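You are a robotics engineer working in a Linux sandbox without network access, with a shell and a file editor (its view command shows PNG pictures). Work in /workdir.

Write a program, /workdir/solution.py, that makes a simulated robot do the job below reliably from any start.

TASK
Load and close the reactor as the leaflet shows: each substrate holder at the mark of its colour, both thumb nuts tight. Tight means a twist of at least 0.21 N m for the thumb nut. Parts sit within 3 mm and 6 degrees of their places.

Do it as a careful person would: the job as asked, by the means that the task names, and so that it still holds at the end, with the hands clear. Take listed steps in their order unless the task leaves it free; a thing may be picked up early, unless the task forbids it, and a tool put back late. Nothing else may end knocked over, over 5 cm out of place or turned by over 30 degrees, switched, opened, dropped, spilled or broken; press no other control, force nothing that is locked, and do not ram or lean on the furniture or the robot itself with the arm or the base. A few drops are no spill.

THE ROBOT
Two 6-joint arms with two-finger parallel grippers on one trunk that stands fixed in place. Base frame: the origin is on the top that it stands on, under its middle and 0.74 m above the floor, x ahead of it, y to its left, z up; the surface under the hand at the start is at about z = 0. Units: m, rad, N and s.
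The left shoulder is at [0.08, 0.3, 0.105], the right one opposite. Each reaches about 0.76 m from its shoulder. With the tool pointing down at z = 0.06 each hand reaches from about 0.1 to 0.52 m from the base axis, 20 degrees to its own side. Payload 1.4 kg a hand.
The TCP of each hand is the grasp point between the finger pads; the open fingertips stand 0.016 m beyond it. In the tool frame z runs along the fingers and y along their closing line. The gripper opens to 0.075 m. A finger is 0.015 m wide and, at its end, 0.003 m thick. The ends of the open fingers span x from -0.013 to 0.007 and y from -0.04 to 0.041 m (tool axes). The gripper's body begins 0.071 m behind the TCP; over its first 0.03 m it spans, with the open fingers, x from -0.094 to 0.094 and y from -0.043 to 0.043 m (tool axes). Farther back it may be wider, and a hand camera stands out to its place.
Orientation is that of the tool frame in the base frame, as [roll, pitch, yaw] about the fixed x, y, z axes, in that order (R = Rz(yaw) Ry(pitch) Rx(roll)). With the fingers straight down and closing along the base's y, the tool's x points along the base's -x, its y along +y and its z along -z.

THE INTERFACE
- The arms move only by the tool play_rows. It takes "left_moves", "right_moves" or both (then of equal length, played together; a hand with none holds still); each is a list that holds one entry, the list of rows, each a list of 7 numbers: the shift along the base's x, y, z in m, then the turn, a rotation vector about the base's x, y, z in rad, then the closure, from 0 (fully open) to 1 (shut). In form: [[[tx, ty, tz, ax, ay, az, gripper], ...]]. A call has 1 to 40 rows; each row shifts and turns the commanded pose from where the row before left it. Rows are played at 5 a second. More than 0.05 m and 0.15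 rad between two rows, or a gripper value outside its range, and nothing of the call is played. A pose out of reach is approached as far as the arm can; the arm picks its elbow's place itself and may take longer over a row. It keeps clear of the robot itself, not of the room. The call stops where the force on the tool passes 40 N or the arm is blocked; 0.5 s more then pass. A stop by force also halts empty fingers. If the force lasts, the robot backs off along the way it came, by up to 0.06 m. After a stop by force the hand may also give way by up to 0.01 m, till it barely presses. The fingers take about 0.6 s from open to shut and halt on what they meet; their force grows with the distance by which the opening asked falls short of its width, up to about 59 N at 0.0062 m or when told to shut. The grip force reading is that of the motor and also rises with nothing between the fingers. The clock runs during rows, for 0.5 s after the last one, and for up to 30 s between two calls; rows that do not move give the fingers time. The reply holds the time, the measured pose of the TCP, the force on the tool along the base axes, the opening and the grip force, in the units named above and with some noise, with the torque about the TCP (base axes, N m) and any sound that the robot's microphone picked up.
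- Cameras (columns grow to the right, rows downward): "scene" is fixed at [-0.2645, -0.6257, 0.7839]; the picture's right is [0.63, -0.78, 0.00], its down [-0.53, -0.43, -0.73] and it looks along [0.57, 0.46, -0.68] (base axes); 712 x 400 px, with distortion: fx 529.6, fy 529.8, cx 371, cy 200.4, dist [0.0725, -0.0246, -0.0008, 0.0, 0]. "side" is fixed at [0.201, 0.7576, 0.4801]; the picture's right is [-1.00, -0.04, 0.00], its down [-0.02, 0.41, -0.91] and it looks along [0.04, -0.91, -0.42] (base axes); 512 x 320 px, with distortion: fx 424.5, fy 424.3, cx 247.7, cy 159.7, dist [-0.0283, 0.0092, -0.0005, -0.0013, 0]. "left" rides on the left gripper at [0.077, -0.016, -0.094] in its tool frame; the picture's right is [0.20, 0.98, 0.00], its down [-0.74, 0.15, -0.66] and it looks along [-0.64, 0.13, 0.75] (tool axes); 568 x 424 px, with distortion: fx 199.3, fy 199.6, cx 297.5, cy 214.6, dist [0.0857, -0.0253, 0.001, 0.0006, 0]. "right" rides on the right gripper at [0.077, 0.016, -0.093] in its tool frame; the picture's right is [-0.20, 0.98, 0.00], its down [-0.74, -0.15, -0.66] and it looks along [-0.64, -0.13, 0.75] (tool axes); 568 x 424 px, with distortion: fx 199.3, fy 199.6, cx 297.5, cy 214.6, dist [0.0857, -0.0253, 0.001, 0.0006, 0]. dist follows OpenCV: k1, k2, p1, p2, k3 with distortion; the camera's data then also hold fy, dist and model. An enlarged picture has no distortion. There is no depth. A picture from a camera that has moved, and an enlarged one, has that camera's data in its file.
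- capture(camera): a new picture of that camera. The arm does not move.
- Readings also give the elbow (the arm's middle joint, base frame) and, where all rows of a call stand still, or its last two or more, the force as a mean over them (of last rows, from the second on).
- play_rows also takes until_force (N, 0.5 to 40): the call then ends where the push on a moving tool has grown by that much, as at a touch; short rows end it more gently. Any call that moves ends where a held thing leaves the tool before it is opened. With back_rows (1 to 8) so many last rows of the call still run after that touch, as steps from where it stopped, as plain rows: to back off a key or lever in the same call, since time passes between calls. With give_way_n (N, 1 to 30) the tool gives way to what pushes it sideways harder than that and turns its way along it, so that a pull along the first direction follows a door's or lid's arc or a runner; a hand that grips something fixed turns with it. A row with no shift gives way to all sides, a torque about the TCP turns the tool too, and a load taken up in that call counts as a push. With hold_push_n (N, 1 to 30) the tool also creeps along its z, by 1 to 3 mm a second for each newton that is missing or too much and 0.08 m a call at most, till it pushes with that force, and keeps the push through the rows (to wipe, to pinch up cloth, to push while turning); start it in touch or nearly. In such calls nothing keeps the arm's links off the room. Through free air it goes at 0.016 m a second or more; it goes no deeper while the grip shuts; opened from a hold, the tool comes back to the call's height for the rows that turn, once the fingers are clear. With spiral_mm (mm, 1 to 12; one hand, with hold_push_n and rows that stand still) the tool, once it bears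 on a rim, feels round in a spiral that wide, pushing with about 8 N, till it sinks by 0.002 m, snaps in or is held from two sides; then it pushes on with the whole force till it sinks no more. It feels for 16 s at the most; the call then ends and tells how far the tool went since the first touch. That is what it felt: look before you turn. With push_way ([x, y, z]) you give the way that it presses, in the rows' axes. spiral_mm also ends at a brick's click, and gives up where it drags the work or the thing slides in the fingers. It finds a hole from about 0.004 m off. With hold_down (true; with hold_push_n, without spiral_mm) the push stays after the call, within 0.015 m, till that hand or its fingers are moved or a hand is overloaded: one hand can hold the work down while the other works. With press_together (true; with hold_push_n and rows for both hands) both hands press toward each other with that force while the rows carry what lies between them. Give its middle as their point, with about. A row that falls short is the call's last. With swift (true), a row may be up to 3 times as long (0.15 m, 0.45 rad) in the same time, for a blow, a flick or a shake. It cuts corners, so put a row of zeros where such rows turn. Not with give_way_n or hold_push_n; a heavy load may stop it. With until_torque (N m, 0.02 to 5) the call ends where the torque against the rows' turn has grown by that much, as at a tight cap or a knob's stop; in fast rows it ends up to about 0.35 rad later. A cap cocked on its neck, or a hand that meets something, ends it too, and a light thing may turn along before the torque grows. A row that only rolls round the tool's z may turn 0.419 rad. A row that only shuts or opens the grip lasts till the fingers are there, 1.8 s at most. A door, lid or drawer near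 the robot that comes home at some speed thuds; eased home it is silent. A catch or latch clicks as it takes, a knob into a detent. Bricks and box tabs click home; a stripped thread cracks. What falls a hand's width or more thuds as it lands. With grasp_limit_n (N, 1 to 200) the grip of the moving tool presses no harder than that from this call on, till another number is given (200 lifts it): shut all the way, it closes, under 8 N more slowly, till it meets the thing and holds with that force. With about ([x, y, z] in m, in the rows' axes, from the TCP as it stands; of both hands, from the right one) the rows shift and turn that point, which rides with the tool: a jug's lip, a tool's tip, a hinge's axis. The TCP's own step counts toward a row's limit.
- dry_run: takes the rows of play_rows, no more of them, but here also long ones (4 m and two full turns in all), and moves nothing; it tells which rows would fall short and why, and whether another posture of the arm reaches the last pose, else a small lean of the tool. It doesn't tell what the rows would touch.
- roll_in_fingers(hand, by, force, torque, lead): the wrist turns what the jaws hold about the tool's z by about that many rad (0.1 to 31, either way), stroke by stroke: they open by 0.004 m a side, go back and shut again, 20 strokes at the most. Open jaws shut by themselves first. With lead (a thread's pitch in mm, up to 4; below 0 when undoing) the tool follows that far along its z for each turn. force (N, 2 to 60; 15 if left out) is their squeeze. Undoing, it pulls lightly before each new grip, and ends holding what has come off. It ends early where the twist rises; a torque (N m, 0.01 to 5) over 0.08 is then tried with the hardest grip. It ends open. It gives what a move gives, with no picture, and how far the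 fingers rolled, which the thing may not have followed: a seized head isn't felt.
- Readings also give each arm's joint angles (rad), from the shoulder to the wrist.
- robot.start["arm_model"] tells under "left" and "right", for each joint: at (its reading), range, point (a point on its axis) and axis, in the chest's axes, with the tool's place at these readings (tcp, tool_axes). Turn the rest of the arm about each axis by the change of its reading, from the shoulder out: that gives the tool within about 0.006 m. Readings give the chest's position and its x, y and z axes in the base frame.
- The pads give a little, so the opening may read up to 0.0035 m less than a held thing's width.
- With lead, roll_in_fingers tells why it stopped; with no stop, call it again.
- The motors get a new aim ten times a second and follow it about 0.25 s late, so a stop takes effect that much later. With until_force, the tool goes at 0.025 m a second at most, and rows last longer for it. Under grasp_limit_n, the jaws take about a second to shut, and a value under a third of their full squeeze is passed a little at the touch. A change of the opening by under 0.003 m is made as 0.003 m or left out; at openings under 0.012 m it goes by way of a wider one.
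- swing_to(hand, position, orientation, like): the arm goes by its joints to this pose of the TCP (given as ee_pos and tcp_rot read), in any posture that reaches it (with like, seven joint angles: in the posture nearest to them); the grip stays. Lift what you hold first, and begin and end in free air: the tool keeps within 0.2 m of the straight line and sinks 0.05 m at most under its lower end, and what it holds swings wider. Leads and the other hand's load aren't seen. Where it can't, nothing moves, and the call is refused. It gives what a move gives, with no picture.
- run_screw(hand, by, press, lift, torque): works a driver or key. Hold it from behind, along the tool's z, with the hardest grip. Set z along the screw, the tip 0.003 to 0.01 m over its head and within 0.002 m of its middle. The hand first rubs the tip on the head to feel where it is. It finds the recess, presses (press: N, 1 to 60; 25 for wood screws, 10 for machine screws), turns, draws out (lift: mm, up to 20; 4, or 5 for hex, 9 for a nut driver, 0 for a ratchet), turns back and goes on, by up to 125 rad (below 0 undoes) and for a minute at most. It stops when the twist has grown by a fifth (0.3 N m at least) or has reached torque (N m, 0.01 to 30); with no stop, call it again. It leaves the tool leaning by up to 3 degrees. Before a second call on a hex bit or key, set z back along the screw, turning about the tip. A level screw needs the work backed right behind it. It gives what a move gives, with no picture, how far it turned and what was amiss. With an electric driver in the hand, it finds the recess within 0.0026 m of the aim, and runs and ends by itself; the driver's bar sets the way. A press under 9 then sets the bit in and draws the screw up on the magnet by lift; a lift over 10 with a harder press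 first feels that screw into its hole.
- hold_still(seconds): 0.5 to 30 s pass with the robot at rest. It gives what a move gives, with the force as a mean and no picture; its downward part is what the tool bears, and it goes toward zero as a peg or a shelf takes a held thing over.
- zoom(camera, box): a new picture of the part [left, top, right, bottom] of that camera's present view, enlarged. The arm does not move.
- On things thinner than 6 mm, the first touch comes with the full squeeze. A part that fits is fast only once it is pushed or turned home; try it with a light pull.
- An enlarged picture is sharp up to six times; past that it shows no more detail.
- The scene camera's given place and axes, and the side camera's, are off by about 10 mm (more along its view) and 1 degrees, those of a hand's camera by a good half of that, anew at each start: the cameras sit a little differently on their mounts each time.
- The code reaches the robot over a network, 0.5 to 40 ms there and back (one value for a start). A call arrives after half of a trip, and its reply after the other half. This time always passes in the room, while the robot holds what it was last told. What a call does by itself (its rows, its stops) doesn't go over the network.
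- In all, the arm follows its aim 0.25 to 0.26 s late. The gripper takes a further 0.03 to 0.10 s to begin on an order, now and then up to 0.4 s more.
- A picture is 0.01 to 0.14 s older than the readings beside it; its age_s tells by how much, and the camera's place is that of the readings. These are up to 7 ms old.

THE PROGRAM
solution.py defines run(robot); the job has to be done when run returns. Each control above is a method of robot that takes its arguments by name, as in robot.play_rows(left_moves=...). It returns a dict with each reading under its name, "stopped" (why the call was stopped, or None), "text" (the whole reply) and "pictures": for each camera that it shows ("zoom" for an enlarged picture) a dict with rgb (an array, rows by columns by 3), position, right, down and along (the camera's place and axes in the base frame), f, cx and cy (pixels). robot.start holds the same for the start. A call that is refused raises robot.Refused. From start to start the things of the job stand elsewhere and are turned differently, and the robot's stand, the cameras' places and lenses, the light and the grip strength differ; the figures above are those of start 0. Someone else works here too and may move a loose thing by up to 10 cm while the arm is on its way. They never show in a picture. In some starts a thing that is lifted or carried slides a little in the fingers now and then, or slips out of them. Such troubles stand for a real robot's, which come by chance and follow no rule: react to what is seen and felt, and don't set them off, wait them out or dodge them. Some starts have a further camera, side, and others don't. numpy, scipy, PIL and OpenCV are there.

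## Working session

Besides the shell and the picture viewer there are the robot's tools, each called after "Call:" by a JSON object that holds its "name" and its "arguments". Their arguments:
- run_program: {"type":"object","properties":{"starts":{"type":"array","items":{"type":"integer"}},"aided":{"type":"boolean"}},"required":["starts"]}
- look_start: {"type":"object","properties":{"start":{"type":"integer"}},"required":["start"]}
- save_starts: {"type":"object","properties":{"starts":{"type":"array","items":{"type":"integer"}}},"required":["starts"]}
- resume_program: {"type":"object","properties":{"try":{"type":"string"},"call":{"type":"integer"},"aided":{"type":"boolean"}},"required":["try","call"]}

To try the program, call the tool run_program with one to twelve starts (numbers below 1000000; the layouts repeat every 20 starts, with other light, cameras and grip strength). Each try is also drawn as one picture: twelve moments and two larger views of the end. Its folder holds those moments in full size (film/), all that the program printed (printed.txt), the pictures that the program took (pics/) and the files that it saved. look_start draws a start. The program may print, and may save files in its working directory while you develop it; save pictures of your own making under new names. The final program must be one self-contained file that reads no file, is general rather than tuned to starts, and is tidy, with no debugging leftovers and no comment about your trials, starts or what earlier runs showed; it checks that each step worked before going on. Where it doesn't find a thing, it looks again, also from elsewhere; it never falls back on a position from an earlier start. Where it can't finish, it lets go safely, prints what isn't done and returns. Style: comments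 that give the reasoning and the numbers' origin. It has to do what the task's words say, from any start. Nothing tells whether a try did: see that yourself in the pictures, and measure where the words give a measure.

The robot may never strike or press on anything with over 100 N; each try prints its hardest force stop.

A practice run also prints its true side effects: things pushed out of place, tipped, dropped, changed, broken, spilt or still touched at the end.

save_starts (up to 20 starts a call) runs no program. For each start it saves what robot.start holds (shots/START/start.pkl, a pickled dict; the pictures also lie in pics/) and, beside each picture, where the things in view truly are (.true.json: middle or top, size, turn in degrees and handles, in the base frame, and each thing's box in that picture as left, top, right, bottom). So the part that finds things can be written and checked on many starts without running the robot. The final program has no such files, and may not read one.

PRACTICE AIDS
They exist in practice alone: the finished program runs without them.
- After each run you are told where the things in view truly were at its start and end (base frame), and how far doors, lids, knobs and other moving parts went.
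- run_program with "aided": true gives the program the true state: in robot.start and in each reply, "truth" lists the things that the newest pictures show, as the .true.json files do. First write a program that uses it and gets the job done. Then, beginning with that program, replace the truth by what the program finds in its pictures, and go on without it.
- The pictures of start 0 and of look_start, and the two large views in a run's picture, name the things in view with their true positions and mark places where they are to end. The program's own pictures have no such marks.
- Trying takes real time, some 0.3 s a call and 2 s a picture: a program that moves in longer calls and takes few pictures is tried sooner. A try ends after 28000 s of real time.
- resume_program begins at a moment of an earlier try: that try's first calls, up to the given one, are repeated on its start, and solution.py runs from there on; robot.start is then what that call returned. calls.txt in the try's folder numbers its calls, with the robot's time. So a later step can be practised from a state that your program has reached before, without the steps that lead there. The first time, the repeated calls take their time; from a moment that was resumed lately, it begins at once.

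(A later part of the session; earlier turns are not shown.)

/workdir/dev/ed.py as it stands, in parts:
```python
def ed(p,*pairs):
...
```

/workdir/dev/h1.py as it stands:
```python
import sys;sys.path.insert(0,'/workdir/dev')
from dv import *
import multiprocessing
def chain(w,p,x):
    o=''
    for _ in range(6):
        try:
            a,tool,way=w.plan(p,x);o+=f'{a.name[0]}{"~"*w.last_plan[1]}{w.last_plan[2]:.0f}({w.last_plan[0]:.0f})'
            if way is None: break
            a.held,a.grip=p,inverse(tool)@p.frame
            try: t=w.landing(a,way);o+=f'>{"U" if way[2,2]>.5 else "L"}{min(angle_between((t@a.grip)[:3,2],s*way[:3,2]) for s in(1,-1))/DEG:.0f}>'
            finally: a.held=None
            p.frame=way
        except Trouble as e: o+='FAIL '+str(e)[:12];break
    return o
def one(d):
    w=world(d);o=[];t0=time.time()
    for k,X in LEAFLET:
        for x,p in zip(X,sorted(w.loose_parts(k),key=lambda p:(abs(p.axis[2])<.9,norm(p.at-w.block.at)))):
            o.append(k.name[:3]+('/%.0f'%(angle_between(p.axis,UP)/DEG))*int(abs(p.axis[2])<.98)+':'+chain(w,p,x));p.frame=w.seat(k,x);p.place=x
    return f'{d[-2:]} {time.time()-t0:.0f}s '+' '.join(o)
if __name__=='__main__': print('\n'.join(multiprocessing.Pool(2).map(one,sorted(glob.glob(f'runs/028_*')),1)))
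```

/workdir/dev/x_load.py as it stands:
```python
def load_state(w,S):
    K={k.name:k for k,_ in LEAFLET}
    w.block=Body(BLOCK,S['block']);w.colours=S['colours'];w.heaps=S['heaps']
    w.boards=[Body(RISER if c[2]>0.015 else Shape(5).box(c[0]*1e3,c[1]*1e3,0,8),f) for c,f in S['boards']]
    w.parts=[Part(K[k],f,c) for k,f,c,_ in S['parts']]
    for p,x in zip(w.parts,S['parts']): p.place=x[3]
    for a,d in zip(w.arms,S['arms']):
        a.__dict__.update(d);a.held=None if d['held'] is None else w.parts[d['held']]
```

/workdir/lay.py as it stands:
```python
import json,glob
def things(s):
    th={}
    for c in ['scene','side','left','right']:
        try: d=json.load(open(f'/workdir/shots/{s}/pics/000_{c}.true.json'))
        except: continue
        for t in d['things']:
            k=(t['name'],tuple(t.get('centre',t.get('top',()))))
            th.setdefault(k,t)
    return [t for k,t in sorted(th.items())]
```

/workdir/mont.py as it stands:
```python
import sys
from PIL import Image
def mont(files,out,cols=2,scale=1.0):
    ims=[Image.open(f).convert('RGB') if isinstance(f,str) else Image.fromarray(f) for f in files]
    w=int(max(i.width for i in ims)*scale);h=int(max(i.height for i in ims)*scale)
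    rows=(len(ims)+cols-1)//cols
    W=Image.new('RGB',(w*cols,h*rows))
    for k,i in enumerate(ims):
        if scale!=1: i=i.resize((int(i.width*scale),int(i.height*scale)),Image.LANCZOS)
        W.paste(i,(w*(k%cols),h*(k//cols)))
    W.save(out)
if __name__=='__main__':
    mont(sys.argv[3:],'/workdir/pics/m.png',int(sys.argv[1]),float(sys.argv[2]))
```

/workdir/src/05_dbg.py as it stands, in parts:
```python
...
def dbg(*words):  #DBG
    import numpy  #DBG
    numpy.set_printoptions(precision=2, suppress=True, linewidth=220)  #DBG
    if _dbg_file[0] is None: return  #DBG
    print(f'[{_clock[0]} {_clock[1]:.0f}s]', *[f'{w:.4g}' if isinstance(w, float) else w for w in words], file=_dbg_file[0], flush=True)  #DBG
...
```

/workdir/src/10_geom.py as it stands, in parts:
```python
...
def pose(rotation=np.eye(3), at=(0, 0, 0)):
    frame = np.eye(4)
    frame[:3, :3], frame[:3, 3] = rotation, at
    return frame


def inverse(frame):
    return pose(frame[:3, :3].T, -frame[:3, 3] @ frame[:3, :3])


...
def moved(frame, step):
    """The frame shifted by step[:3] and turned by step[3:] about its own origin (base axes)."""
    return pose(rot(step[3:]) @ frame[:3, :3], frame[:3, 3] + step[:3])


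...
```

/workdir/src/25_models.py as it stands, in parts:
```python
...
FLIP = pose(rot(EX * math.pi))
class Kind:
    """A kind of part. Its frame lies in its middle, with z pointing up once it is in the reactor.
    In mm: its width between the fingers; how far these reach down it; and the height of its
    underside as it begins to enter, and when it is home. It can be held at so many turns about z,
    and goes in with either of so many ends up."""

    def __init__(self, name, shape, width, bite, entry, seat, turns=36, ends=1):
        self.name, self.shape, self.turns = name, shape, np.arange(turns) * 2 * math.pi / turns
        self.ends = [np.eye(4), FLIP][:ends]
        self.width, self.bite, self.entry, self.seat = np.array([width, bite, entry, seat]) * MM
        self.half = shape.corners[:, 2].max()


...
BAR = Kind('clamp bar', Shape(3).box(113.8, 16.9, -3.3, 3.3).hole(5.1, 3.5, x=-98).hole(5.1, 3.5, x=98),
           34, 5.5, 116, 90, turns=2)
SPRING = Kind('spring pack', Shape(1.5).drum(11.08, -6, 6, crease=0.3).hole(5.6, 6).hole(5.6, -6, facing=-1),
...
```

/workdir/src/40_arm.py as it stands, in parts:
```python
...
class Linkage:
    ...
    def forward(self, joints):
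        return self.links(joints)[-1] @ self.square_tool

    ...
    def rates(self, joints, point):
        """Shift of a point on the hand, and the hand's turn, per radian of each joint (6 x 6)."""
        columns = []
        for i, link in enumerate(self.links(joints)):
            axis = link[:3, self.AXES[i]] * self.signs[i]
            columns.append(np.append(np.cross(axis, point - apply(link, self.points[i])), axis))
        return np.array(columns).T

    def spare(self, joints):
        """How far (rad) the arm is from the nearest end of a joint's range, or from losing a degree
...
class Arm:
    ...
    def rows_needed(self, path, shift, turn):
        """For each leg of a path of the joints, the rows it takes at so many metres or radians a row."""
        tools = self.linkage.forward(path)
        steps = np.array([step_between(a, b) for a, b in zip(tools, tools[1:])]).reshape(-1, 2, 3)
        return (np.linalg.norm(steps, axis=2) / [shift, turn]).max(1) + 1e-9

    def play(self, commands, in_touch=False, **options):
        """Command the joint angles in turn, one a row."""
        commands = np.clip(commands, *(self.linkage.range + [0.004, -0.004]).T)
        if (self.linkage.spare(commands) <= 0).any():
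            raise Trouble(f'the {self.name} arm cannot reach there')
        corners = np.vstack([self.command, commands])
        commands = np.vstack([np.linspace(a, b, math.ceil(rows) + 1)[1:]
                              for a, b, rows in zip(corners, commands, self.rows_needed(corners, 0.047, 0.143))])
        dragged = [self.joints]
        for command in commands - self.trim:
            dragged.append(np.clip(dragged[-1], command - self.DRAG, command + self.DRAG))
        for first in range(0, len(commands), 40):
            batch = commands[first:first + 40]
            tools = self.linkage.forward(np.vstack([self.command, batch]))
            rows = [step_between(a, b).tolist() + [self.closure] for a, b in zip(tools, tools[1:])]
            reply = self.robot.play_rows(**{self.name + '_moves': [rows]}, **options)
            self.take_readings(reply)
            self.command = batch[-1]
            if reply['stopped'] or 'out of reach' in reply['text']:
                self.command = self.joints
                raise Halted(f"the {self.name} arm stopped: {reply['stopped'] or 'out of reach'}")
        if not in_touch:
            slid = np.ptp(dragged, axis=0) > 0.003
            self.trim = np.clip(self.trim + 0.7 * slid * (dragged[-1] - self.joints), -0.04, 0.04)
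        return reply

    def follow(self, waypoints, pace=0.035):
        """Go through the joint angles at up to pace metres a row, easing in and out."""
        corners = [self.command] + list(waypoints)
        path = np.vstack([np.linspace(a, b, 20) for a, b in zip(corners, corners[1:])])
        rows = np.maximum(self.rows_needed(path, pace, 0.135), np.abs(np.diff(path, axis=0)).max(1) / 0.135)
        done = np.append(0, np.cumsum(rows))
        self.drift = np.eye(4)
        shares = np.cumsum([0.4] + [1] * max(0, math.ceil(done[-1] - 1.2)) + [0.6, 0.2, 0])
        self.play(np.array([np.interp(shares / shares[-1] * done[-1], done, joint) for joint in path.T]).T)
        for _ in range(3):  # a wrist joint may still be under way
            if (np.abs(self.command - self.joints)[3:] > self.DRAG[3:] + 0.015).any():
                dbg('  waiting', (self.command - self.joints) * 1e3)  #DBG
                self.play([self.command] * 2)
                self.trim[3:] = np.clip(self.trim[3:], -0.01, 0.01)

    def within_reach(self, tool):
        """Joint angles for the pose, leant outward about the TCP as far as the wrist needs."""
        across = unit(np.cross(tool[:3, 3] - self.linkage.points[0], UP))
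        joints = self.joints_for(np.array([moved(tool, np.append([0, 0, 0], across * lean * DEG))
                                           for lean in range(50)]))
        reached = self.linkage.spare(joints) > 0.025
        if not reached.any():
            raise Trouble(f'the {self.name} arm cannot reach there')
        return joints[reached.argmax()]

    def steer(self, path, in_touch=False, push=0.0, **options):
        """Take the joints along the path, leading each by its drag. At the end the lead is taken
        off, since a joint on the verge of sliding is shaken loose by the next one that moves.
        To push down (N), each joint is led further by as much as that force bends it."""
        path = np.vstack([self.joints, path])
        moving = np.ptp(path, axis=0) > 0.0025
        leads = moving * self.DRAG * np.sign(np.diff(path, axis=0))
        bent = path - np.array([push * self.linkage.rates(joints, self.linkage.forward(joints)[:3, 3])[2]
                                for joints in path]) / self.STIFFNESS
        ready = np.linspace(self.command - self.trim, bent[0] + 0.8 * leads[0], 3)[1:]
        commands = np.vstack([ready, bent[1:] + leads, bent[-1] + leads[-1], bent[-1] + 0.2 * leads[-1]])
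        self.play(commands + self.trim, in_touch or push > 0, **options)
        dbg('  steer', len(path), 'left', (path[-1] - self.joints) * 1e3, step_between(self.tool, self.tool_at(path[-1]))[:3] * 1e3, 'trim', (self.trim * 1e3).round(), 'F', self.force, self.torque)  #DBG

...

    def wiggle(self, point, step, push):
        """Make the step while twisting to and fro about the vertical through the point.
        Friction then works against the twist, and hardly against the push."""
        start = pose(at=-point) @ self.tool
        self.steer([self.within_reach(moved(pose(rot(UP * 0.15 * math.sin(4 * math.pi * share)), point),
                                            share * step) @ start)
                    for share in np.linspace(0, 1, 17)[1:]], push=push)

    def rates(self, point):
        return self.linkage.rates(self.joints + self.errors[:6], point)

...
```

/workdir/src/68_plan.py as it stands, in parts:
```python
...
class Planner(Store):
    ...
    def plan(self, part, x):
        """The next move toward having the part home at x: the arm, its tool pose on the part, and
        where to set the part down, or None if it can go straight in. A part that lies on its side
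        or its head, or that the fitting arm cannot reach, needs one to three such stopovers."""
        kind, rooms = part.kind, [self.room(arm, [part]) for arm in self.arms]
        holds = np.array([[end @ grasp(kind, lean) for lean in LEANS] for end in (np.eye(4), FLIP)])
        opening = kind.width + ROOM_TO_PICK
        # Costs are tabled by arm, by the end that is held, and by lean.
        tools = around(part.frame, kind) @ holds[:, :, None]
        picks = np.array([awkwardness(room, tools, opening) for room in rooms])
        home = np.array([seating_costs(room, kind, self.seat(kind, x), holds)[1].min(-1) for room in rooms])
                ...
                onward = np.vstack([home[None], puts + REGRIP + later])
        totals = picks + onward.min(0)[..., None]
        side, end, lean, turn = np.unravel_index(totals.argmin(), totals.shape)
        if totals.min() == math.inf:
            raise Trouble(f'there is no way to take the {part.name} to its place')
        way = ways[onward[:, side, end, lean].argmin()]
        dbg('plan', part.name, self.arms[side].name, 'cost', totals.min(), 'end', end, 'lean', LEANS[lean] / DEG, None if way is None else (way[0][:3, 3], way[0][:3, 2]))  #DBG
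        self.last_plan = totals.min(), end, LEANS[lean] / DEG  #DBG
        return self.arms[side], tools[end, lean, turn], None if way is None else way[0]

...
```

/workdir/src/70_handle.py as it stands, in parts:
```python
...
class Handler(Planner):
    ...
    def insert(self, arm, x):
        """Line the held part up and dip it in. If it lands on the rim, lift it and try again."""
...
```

```bash
cd /workdir; ls; ls dev runs | head -150; cat dev/ed.py dev/dv.py dev/h1.py
```

```text
__pycache__
build.sh
dev
lay.py
mont.py
pics
runs
shots
solution.py
src
start0
dev:
a1.py
a10.py
a11.py
a2.py
a3.py
a3b.py
a4.py
a5.py
a6.py
a7.py
a7b.py
a8.py
a9.py
b1.py
b2.py
b3.py
base.py
c1.py
c2.py
c3.py
c4.py
campose.pkl
campose2.pkl
d1.py
d2.py
d3.py
d4.py
d5.py
d6.py
dv.py
e1.py
e2.py
e3.py
ed.py
f1.py
f2.py
f3.py
f4.py
f5.py
f5.sh
f6.py
fing.pkl
g1.py
g2.py
g3.py
g4.py
g5.py
g6.py
g7.py
h1.py
hyst.pkl
kin.py
log.py
p.sh
plot.py
resume.py
t1.py
v.sh
x_a.py
x_b.py
x_c.py
x_fr.py
x_load.py
x_s.py
x_state.py
x_survey.py
x_truth.py

runs:
002_start0
003_start0
004_start14
004_start3
004_start8
005_start15
006_start0
006_start7
007_start12
008_start12
008_start4
009_start12
010_start12
011_start12
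012_start12
013_start12
014_start0
014_start12
014_start4
015_start0
015_start12
015_start6
016_start12
017_start0
017_start12
017_start6
018_start0
019_start0
020_start6
021_start1
021_start10
021_start12
021_start13
021_start14
021_start16
021_start17
021_start18
021_start2
021_start4
021_start6
021_start7
022_start12
022_start14
022_start2
022_start9
023_start12
024_start12
025_start12
026_start12
027_start12
028_start21
028_start27
028_start30
028_start31
028_start33
028_start36
028_start38
def ed(p,*pairs):
    p='/workdir/'+p;s=open(p).read()
    for a,b in zip(pairs[::2],pairs[1::2]):
        if isinstance(a,tuple):
            i=s.index(a[0]);j=s.index(a[1],i) if a[1] else len(s);s=s[:i]+b+s[j:]
        else:
            assert s.count(a)==1,(p,s.count(a),a);s=s.replace(a,b)
    open(p,'w').write(s)
import sys,glob,pickle,time
sys.path.insert(0,'/workdir/dev');sys.path.insert(0,'/workdir')
for _f in sorted(glob.glob('/workdir/src/*.py')): exec(compile(open(_f).read(),_f,'exec'))
from log import loadlog,withrgb
from mont import mont
from lay import things
np.set_printoptions(precision=2,suppress=True,linewidth=200)
def camframe(p):
    U,_,V=np.linalg.svd(np.array([p['right'],p['down'],p['along']]).T);return pose(U@V,p['position'])
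def draw(view,bodies,others=(),up=1):
    im=cv2.resize(view.rgb,None,fx=up,fy=up,interpolation=cv2.INTER_CUBIC)
    for b in bodies:
        P,_,w=b.edges_in(view,list(bodies)+list(others))
        for u,ww in zip(view.project(apply(b.frame,P)),w):
            u=(u+.5)*up-.5
            cv2.circle(im,(int(round(u[0]*16)),int(round(u[1]*16))),12,(255,0,0) if ww==1 else (255,255,0),-1,cv2.LINE_AA,4)
    return im
def show(ims,cols=3,scale=1): mont(ims,'/workdir/pics/m.png',cols,scale)
def zooms(d):
    L=loadlog(d);last=L[0][3];out=[]
    for n,name,kw,r,t in L:
        if 'left_ee_pos' in r: last=r
        if name=='zoom': out.append((kw['camera'],r['pictures']['zoom'],last,n))
    return L,out
def shape_ba(mk,p,groups,reach=0.001,iters=4,prior=2.0):
    """groups: list of (views, body, others); each group has a free pose. Returns params."""
    p=np.array(p,float);p0=p.copy()
    for it in range(iters):
        S=mk(p);D=[]
        for k in range(len(p)):
            for e in(1e-4,-1e-4):
                q=p.copy();q[k]+=e;E=mk(q).edges
                if len(E)==len(S.edges): D.append((E[:,:3]-S.edges[:,:3])/e);break
        D=np.array(D);key={tuple(e[:6]):i for i,e in enumerate(S.edges)}
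        H=np.diag(np.ones(len(p))/np.array(prior)**2);g=H@(p0-p);rs=[]
        for views,b,oth in groups:
            b.shape=S;fit(views,[b],{b:leeway(.01,.1)},[reach*1.5,reach],oth)
            Hs=np.zeros((len(p)+6,)*2);gs=np.zeros(len(p)+6);Hs[-6:,-6:]=leeway(.01,.1)
            for v in views:
                P,T,w=b.edges_in(v,oth)
                if len(P)<6: continue
                idx=[key[tuple(np.r_[a,c])] for a,c in zip(P,T)]
                W=apply(b.frame,P);u,n,rate=v.edge_normals(W,T@b.frame[:3,:3].T)
                wd=max(1.5,reach*v.pixels_per_metre(b.at));o,d=v.nearest_edges(u,n,wd)
                Jm=np.c_[np.einsum('kni,ni->nk',D[:,idx],rate@b.frame[:3,:3]),rate,np.cross(W-b.at,rate)]
                tr=w*d/(1+(o/wd/.5)**2)**2;Hs+=Jm.T@(Jm*tr[:,None]);gs+=Jm.T@(o*tr);rs+=list(np.abs(o[d>.3]))
            n=len(p);X=Hs[:n,n:]@np.linalg.inv(Hs[n:,n:]);H+=Hs[:n,:n]-X@Hs[n:,:n];g+=gs[:n]-X@gs[n:]
        p=p+np.linalg.solve(H,g)
    print(p,'+-',np.sqrt(np.diag(np.linalg.inv(H))),'med px',np.median(rs));return p
def ba2(mk,p,prior,groups,reaches,lee=leeway(.01,.015)):
    """groups: [frame,[(view,arg)...]] ; frame is refined in place (group[0])"""
    p=np.array(p,float);p0=p.copy();F0=[g[0] for g in groups];n=len(p);prior=np.ones(n)*prior
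    for it,reach in enumerate(reaches):
        N=n+6*len(groups);H=np.zeros((N,N));g=np.zeros(N);H[:n,:n]=np.diag(prior**-2.)*(1e6 if it<2 else 1);g[:n]=H[:n,:n]@(p0-p);cache={};rs=[]
        for gi,G in enumerate(groups):
            sl=slice(n+6*gi,n+6*gi+6);le=G[2] if len(G)>2 else lee;H[sl,sl]=le;g[sl]=le@step_between(G[0],F0[gi])
            for v,arg in G[1]:
                if arg not in cache:
                    S=mk(p,arg);D=[]
                    for k in range(n):
                        for e in(1e-4,-1e-4):
                            q=p.copy();q[k]+=e;E=mk(q,arg).edges
                            if len(E)==len(S.edges): D.append((E[:,:3]-S.edges[:,:3])/e);break
                        else: D.append(S.edges[:,:3]*0)
                    cache[arg]=S,np.array(D),{tuple(e[:6]):i for i,e in enumerate(S.edges)}
                S,D,key=cache[arg];b=Body(S,G[0]);P,T,w=b.edges_in(v)
                if len(P)<6: continue
                idx=[key[tuple(np.r_[a,c])] for a,c in zip(P,T)]
                W=apply(b.frame,P);u,nn,rate=v.edge_normals(W,T@b.frame[:3,:3].T)
                wd=max(1.5,reach*v.pixels_per_metre(b.at));o,d=v.nearest_edges(u,nn,wd)
                Jm=np.zeros((len(P),N));Jm[:,:n]=np.einsum('kni,ni->nk',D[:,idx],rate@b.frame[:3,:3]);Jm[:,sl]=np.c_[rate,np.cross(W-b.at,rate)]
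                tr=w*d/(1+(o/wd/.7)**2)**2/max(1.5,wd/3)**2;H+=Jm.T@(Jm*tr[:,None]);g+=Jm.T@(o*tr);rs+=list(np.abs(o[d>.3]))
        x=np.linalg.solve(H,g);p=p+x[:n]
        for gi,G in enumerate(groups): G[0]=moved(G[0],x[n+6*gi:n+6*gi+6])
    print(p,'\n+-',np.sqrt(np.diag(np.linalg.inv(H))[:n]),'med px',np.median(rs),[step_between(a,G[0])*1e3 for a,G in zip(F0,groups)][:4]);return p
class Fake: pass
def replay(d):
    """per call: commanded joints of each row"""
    L=loadlog(d);rb=Fake();rb.start=L[0][3];arms={h:Arm(rb,h) for h in('left','right')};cmd={h:a.read_tool for h,a in arms.items()};out={}
    for n,name,kw,r,t in L:
        for h,a in arms.items():
            if name=='play_rows' and h+'_moves' in kw:
                Q=[]
                for row in kw[h+'_moves'][0]: cmd[h]=moved(cmd[h],np.array(row[:6]));Q.append(a.linkage.backward(cmd[h]))
                out[n]=(a,np.array(Q),r)
    return L,arms,out
def kept(d):
    out=[]
    with open(d+'/kept.pkl','rb') as f:
        while True:
            try: out.append(pickle.load(f))
            except EOFError: return out
def views_of(d):
    """{call number: View} with the frames that the program gave them"""
    L=loadlog(d);out={}
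    for name,n,x in kept(d):
        if name=='view':
            v=View(withrgb(L[n][3]['pictures']['zoom']),x[1]);v.hand=Body(hand_shape(max(x[3],0)),x[2]);v.name=x[0];out[n]=v
    return out
def one_view(d,n,L=None,K=None):
    L=L or loadlog(d)
    for name,m,x in K or kept(d):
        if name=='view' and m==n:
            v=View(withrgb(L[n][3]['pictures']['zoom']),x[1]);v.hand=Body(hand_shape(max(x[3],0)),x[2]);v.name=x[0];v.table=x[4] if len(x)>4 else table_chroma(start_of(d)['pictures'][x[0]]['rgb']);return v
def overviews(d):
    L=loadlog(d);K=kept(d);return [one_view(d,n,L,K) for name,n,x in K if name=='overview']
KK={k.name:k for k in (LINER,HOLDER,LID,BAR,SPRING,NUT)}
def sights(d,ns,raw=True):
    L=loadlog(d);K=kept(d);S=[(n,x) for name,n,x in K if name=='sight'];ims=[]
    for m in ns:
        n,x=min(S,key=lambda s:abs(s[0]-m));v=one_view(d,n,L,K)
        ims+=[v.rgb]*raw+[draw(v,[Part(KK[x[0]],x[1]),Body(BLOCK,x[2])],[v.hand])]
    return ims
def world(d,idx=-1):
    S=[x for name,n,x in kept(d) if name=='state'][idx];rb=Fake();rb.start=loadlog(d)[0][3];w=Handler(rb)
    w.block=Body(BLOCK,S['block']);w.colours=S['colours'];w.G=S.get('G');w.heaps=S['heaps']
    w.boards=[Body(Shape(5).box(c[0]*1e3,c[1]*1e3,0,8),f) for c,f in S['boards']];w.parts=[Part(KK[k],f,c) for k,f,c in S['parts']]
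    for a,x in zip(w.arms,S['arms']): a.__dict__.update(x);a.held=None if x['held'] is None else w.parts[x['held']]
    return w
NAMES={'white liner':LINER,'liner lid':LID,'clamp bar':BAR,'disc spring pack':SPRING,'thumb nut':NUT}
def truth_of(d):
    K=kept(d);T=[x for n,_,x in K if n=='truth'][0];G=[x for n,_,x in K if n=='gauge'][0];s=int(d.split('start')[-1])
    return [dict(t,at=apply(G,t['centre']),kind=NAMES.get(t['name'],HOLDER if 'holder' in t['name'] else None)) for t in T]
D21=[f'/workdir/runs/021_start{s}' for s in (1,2,4,6,7,10,12,13,16,17)]+[f'/workdir/runs/022_start{s}' for s in (9,14)]
@functools.lru_cache
def start_of(d): return pickle.load(open(f"/workdir/shots/{int(d.split('start')[-1])%20}/start.pkl",'rb'))
def truth2(d,block):
    T=things(int(d.split('start')[-1])%20);tb=[t for t in T if t['name']=='reactor block'][0];tf=pose(rot(UP*tb['yaw']*DEG),np.array(tb['centre'])*[1,1,0])
    if (tf[:3,0]@block[:3,0])<0: tf=tf@pose(rot(UP*math.pi))
    G=block@inverse(tf)
    return [dict(t,at=apply(G,t['centre']),kind=NAMES.get(t['name'],HOLDER if 'holder' in t['name'] else None)) for t in T if t['name'] in NAMES or 'holder' in t['name']]
def compare(P,T,tol=6):
    P=list(P);o=[];E=[];S=[];Z=[]
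    for t in T:
        p=min(P,key=lambda p:norm(p.at-t['at'])) if P else None
        if not p or norm(p.at-t['at'])>0.015 or p.kind is not t['kind']: o.append(('MISS',t['name'],t['at'].round(2).tolist(),t['tilt']));continue
        P.remove(p);tilt=angle_between(p.axis,UP)/DEG;E.append(norm(p.at-t['at'])*1e3);S.append(p.support);Z.append((p.at-t['at'])[2]*1e3)
        if p.kind is SPRING: tilt=min(tilt,180-tilt)
        if abs(tilt-t['tilt'])>tol: o.append(('TILT',p.name,round(tilt),t['tilt']))
    return (f'err {np.median(E):.1f} {max(E):.1f} z {min(Z):.1f} {max(Z):.1f} sup {min(S):.2f} {np.median(S):.2f} '+str(o+[('EXTRA',p.name,p.at.round(2).tolist(),round(p.support,2)) for p in P])).replace("'",'')
def mkpart(k,f,c=None,s=0):
    p=Part(KK[k],f,c);p.support=s;return p
def world(d,idx=-1,cls=None):
    S=[x for name,n,x in kept(d) if name=='state'][idx];rb=Fake();rb.start=loadlog(d)[0][3]
    for p in rb.start['pictures'].values(): p['rgb']=np.tile(np.uint8([140,160,148]),(424,568,1))
    w=(cls or Planner)(rb);load_state(w,S);return w
exec(open('/workdir/dev/x_load.py').read())
import sys;sys.path.insert(0,'/workdir/dev')
from dv import *
def chain(w,p,x):
    o=''
    for _ in range(6):
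        try:
            a,tool,way=w.plan(p,x);o+=f'{a.name[0]}{"~"*w.last_plan[1]}{w.last_plan[2]:.0f}({w.last_plan[0]:.0f})'
            if way is None: break
            a.held,a.grip=p,inverse(tool)@p.frame
            try: t=w.landing(a,way);o+=f'>{"U" if way[2,2]>.5 else "L"}{min(angle_between((t@a.grip)[:3,2],s*way[:3,2]) for s in(1,-1))/DEG:.0f}>'
            finally: a.held=None
            p.frame=way
        except Trouble as e: o+='FAIL '+str(e)[:12];break
    return o
def one(d):
    w=world(d);o=[];t0=time.time()
    for k,X in LEAFLET:
        for x,p in zip(X,sorted(w.loose_parts(k),key=lambda p:(abs(p.axis[2])<.9,norm(p.at-w.block.at)))):
            o.append(k.name[:3]+('/%.0f'%(angle_between(p.axis,UP)/DEG))*int(abs(p.axis[2])<.98)+':'+chain(w,p,x));p.frame=w.seat(k,x);p.place=x
    return f'{d[-2:]} {time.time()-t0:.0f}s '+' '.join(o)
if __name__=='__main__': print('\n'.join(multiprocessing.Pool(2).map(one,sorted(glob.glob(f'runs/028_*')),1)))
```

View /workdir/start0/pics/000_scene.png

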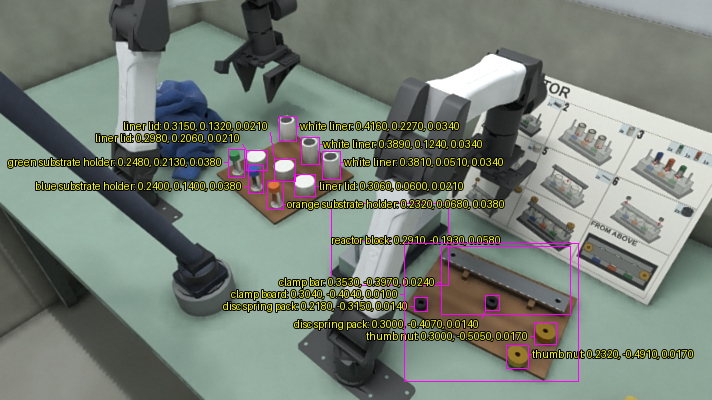

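```bash
cd /workdir; cp -r src /tmp/src_ctx5; cat > /tmp/e1.py <<'EOF'
import sys;sys.path.insert(0,'/workdir/dev')
from ed import ed
ed('src/40_arm.py',
"        if (self.linkage.spare(commands) <= 0).any():","        if (self.linkage.spare(commands) < -0.1).any():",
("    def follow(self, waypoints, pace=0.035):","    def within_reach"),
'''    def follow(self, waypoints):
        """Go through the joint angles, easing in and out, and more slowly with a load."""
        trim, pace = self.trim, 0.7 if self.held else 1.0
        corners = np.vstack([self.command, np.array(waypoints) + trim])
        path = np.vstack([np.linspace(a, b, 20) for a, b in zip(corners, corners[1:])])
        rows = np.maximum(self.rows_needed(path, 0.035, 0.135), np.abs(np.diff(path, axis=0)).max(1) / 0.135)
        done = np.append(0, np.cumsum(rows / pace))
        self.drift = np.eye(4)
        shares = np.cumsum([0.4] + [1] * max(0, math.ceil(done[-1] - 1.2)) + [0.6, 0.2, 0])
        self.play(np.array([np.interp(shares / shares[-1] * done[-1], done, joint) for joint in path.T]).T)
        for _ in range(3):  # a wrist joint may still be under way
            if (np.abs(self.command - trim - self.joints)[3:] > self.DRAG[3:] + 0.015).any():
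                dbg('  waiting', (self.command - self.joints) * 1e3)  #DBG
                self.play([self.command] * 2)
                self.trim[3:] = trim[3:]

    def bend(self, joints):
        """How far each joint gives under one newton that pushes the TCP up."""
        return self.linkage.rates(joints, self.linkage.forward(joints)[:3, 3])[2] / self.STIFFNESS

    def carry(self, part):
        """Note which part is in the fingers from now on, if any, and allow for its weight."""
        for load, sign in ((self.held, -1), (part, 1)):
            if load:
                self.trim = self.trim + sign * load.kind.weight * self.bend(self.joints)
        self.held = part

''',
'''        bent = path - np.array([push * self.linkage.rates(joints, self.linkage.forward(joints)[:3, 3])[2]
                                for joints in path]) / self.STIFFNESS
''','''        bent = path - push * np.array([self.bend(joints) for joints in path])
''',
("    def wiggle(self, point, step, push):","    def rates(self, point):"),
'''    def wiggle(self, point, step, sway, push):
        """Make the step while swaying to and fro, twice, by another step.
        Friction then works against the sway, and hardly against the push."""
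        start = pose(at=-point) @ self.tool
        steps = [share * step + math.sin(4 * math.pi * share) * sway for share in np.linspace(0, 1, 17)[1:]]
        self.steer([self.within_reach(moved(pose(at=point), step) @ start) for step in steps], push=push)

''')
ed('src/25_models.py',
'''    and goes in with either of so many ends up."""

    def __init__(self, name, shape, width, bite, entry, seat, turns=36, ends=1):''',
'''    and goes in with either of so many ends up. Its weight (N) is given where it bends the arm."""

    def __init__(self, name, shape, width, bite, entry, seat, turns=36, ends=1, weight=0.0):''',
"        self.ends = [np.eye(4), FLIP][:ends]\n","        self.ends, self.weight = [np.eye(4), FLIP][:ends], weight\n",
"34, 5.5, 116, 90, turns=2)","34, 5.5, 116, 90, turns=2, weight=4.2)")
ed('src/68_plan.py',
'''        """The next move toward having the part home at x: the arm, its tool pose on the part, and
        where''','''        """The next move toward having the part home at x: the arm, its hold on the part, and
        where''',
"        return self.arms[side], tools[end, lean, turn], None if way is None else way[0]",
"        return self.arms[side], inverse(part.frame) @ tools[end, lean, turn], None if way is None else way[0]")
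EOF
python /tmp/e1.py; grep -n "bar\|BAR\|DIP\|PUSH\|miss" runs/023_start12/dbg.txt | head -40 | cut -c1-200; cat dev/x_a.py | head -60
```

```text
1:[0 703s] plan left clamp bar inf None
2:[0 703s] plan right clamp bar 1.593 (4.999999999999992, array([-0.47,  0.33,  1.79,  0.98,  1.65,  1.11]))
3:[3 711s] pick clamp bar (0.9186046511627907, 172) [-2.96 -5.24  0.25 -1.03 -0.05 -2.84]
6:[6 716s] pick clamp bar (0.9064327485380117, 171) [-0.26 -1.49  0.1  -1.27 -0.16 -3.29]
15:[14 731s]  miss [ -2.95   0.74 -12.08   1.95  -1.83   7.31] [([0.32, -0.092, 0.132], 1)]
19:[17 734s]  miss [  1.62   1.12  -2.15 -16.52  12.11   0.4 ] [([0.315, -0.092, 0.122], 1)]
22:[18 736s]  miss [  0.82  -0.01  -1.58 -18.41  17.13  -1.49] [([0.316, -0.091, 0.122], 2)]
26:[21 738s]  miss [  1.64   1.07  -6.32 -13.25  12.37   1.01] [([0.315, -0.092, 0.126], 1)]
29:[22 740s]  miss [ -0.62  -1.41  -6.73 -21.91  24.76  -0.91] [([0.317, -0.09, 0.126], 2)]
32:[23 743s]  miss [  0.23  -0.83  -6.82 -18.48  22.48  -1.82] [([0.316, -0.09, 0.126], 2)]
35:[24 745s]  miss [  0.6    0.6   -6.98 -12.1   21.65  -3.49] [([0.315, -0.092, 0.126], 1)]
38:[25 747s]  miss [ -0.25  -0.3   -6.88 -15.54  25.18  -1.51] [([0.316, -0.091, 0.126], 2)]
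41:[26 750s]  miss [  1.63   0.27  -5.75 -10.94  19.6    1.49] [([0.315, -0.091, 0.125], 1)]
44:[27 752s]  miss [ 0.82 -0.16 -6.35 -6.54 28.83  4.22] [([0.315, -0.091, 0.126], 2)]
47:[28 754s]  miss [ 1.57 -1.34 -6.35 -6.36 29.36 -7.76] [([0.315, -0.09, 0.126], 2)]
48:[28 754s] DIP 0
52:[31 756s]  miss [ 2.78 -1.48  1.12  0.19 13.93 -9.52] [([0.314, -0.089, 0.119], 1)]
56:[34 758s]  miss [  2.86  -1.29  -5.84 -15.28  31.38  -8.85] [([0.314, -0.089, 0.126], 2)]
59:[35 761s]  miss [ 1.47 -1.11 -6.4  -6.65 46.03 -4.63] [([0.316, -0.09, 0.126], 3)]
63:[38 763s]  miss [ 2.89 -1.55 -4.18 -9.98 16.28 -9.87] [([0.314, -0.089, 0.124], 1)]
67:[41 765s]  miss [ 0.35 -1.3  -5.11 -6.72 13.05 -2.6 ] [([0.317, -0.089, 0.125], 1)]
70:[42 767s]  miss [ 1.46 -0.16 -5.44 -1.86 11.94 -0.42] [([0.316, -0.091, 0.125], 1)]
73:[43 770s]  miss [-0.   -0.02 -5.92 -1.62 17.66 -0.18] [([0.317, -0.091, 0.126], 1)]
74:[43 770s]  miss [-0.   -0.02 -5.92 -1.62 17.66 -0.18] [([0.317, -0.091, 0.126], 1)]
75:[43 770s] DIP 1
79:[46 771s]  miss [-0.96 -0.21  6.41 11.43 -7.86 -0.37] [([0.318, -0.09, 0.114], 1)]
80:[46 771s] PUSH 0
84:[49 774s]  miss [-0.89 -1.82 18.72  9.57  0.73 -0.92] [([0.318, -0.089, 0.1], 0)]
85:[49 774s] PUSH 0
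89:[52 776s]  miss [-1.83 -2.41 21.57 -7.99 13.01  1.37] [([0.319, -0.089, 0.097], 2)]
90:[52 776s] PUSH 5
94:[55 777s]  miss [-1.86 -2.46 21.62 -5.86 10.17  2.04] [([0.319, -0.089, 0.097], 1)]
98:[58 779s]  miss [-1.85 -2.43 21.49 -5.46  9.96  2.33] [([0.319, -0.089, 0.097], 1)]
101:[62 783s] TRUTH clamp bar [{'name': 'clamp bar', 'centre': [0.318, -0.089, 0.094], 'size': [0.228, 0.034, 0.007], 'yaw': 73.0, 'tilt': 0, 'foot_top_z': [0.09, 0.097]}] believed [315.7  -85.62  97.
114:[73 804s]  miss [ -3.7   -2.45 -13.76  -7.28  -1.91   0.  ] [([0.348, 0.007, 0.136], 1)]
118:[76 806s]  miss [-0.61  0.91 -5.5  -8.72 18.08  0.  ] [([0.346, 0.004, 0.127], 1)]
121:[77 809s]  miss [ -0.37   0.69  -5.5  -11.34  15.26  -0.  ] [([0.346, 0.004, 0.127], 1)]
124:[78 811s]  miss [ -0.3    0.62  -5.51 -14.6   11.75   0.  ] [([0.345, 0.005, 0.127], 1)]
127:[79 814s]  miss [  1.29  -0.12  -3.97 -18.33   3.32   0.  ] [([0.343, 0.006, 0.126], 1)]
130:[80 816s]  miss [ 0.49  2.85 -1.56 -7.66  6.01  0.  ] [([0.344, 0.003, 0.123], 1)]
def tr(w,a):
    a.look(w.block.corners,0.02);dbg('TRUTH',[(t['name'][-4:],round(t['centre'][2]*1e3),round(t['yaw']),t['tilt']) for t in w.robot.truth if 'centre' in t and t['centre'][2]>0.09 and 'leaf' not in t['name'] or 'block' in t['name']])
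def main(w):
    of=lambda k:[p for p in w.parts if p.kind is k]
    for p,x in zip(of(NUT),STUDS):
        for _ in range(4):
            was=p.at
            try: a=move(w,p,x,False);w.bring(a,x);break
            except Halted as e:
                a=w.arms[1];a.held=None;dbg('DROP');w.robot.capture(camera='scene');T=w.robot.truth;w.overview(was*[1,1,0],0.2);T=T+w.robot.truth
                T=[t for t in T if t['name']=='thumb nut' and 'centre' in t and all(norm(apply(w.G,t['centre'])-o.at)>0.02 for o in of(NUT) if o is not p)];dbg(T)
                p.frame=w.G@pose(rot(UP*T[0]['yaw']*DEG),T[0]['centre'])
        w.line_up(a,x,np.zeros(6));foot,miss=w.misalignment(a,x);dbg('DIP');a.dip(foot,7*MM-miss[2]);w.sight(a);w.misalignment(a,x)
        a.steer([a.joints],in_touch=True);w.let_go(a);p.frame=w.block.frame@pose(at=(x,0,0.1229));snapshot(w)
    S=w.screw
    def sc(n,l):
        r=S(n,l);dbg('SCREWED',r);tr(w,w.arms[1]);snapshot(w);return r
    w.screw=sc;w.tighten(of(NUT))
    dbg('KILL');nut=of(NUT)[1];a,hold,stroke=w.plan_strokes(nut);hold=pose(rot(-UP*stroke*0.4))@hold
    w.approach(a,pose(at=nut.at)@hold,NUT_OPENING);w.take_bearings(a,nut.corners);a.settle(pose(at=nut.at)@hold,1.5*MM);a.set_fingers(0)
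    for k in range(1,25):
        a.steer([a.joints_for(pose(rot(-UP*k*2.5*DEG),nut.at)@hold)],True);dbg('TQ',round(a.torque[2]*100),a.force.round(),a.opening,round(heading(a.tool[:3,1])/DEG))
        if k%2==0: tr(w,a)
    a.set_fingers(NUT_OPENING);w.rise(a)
```

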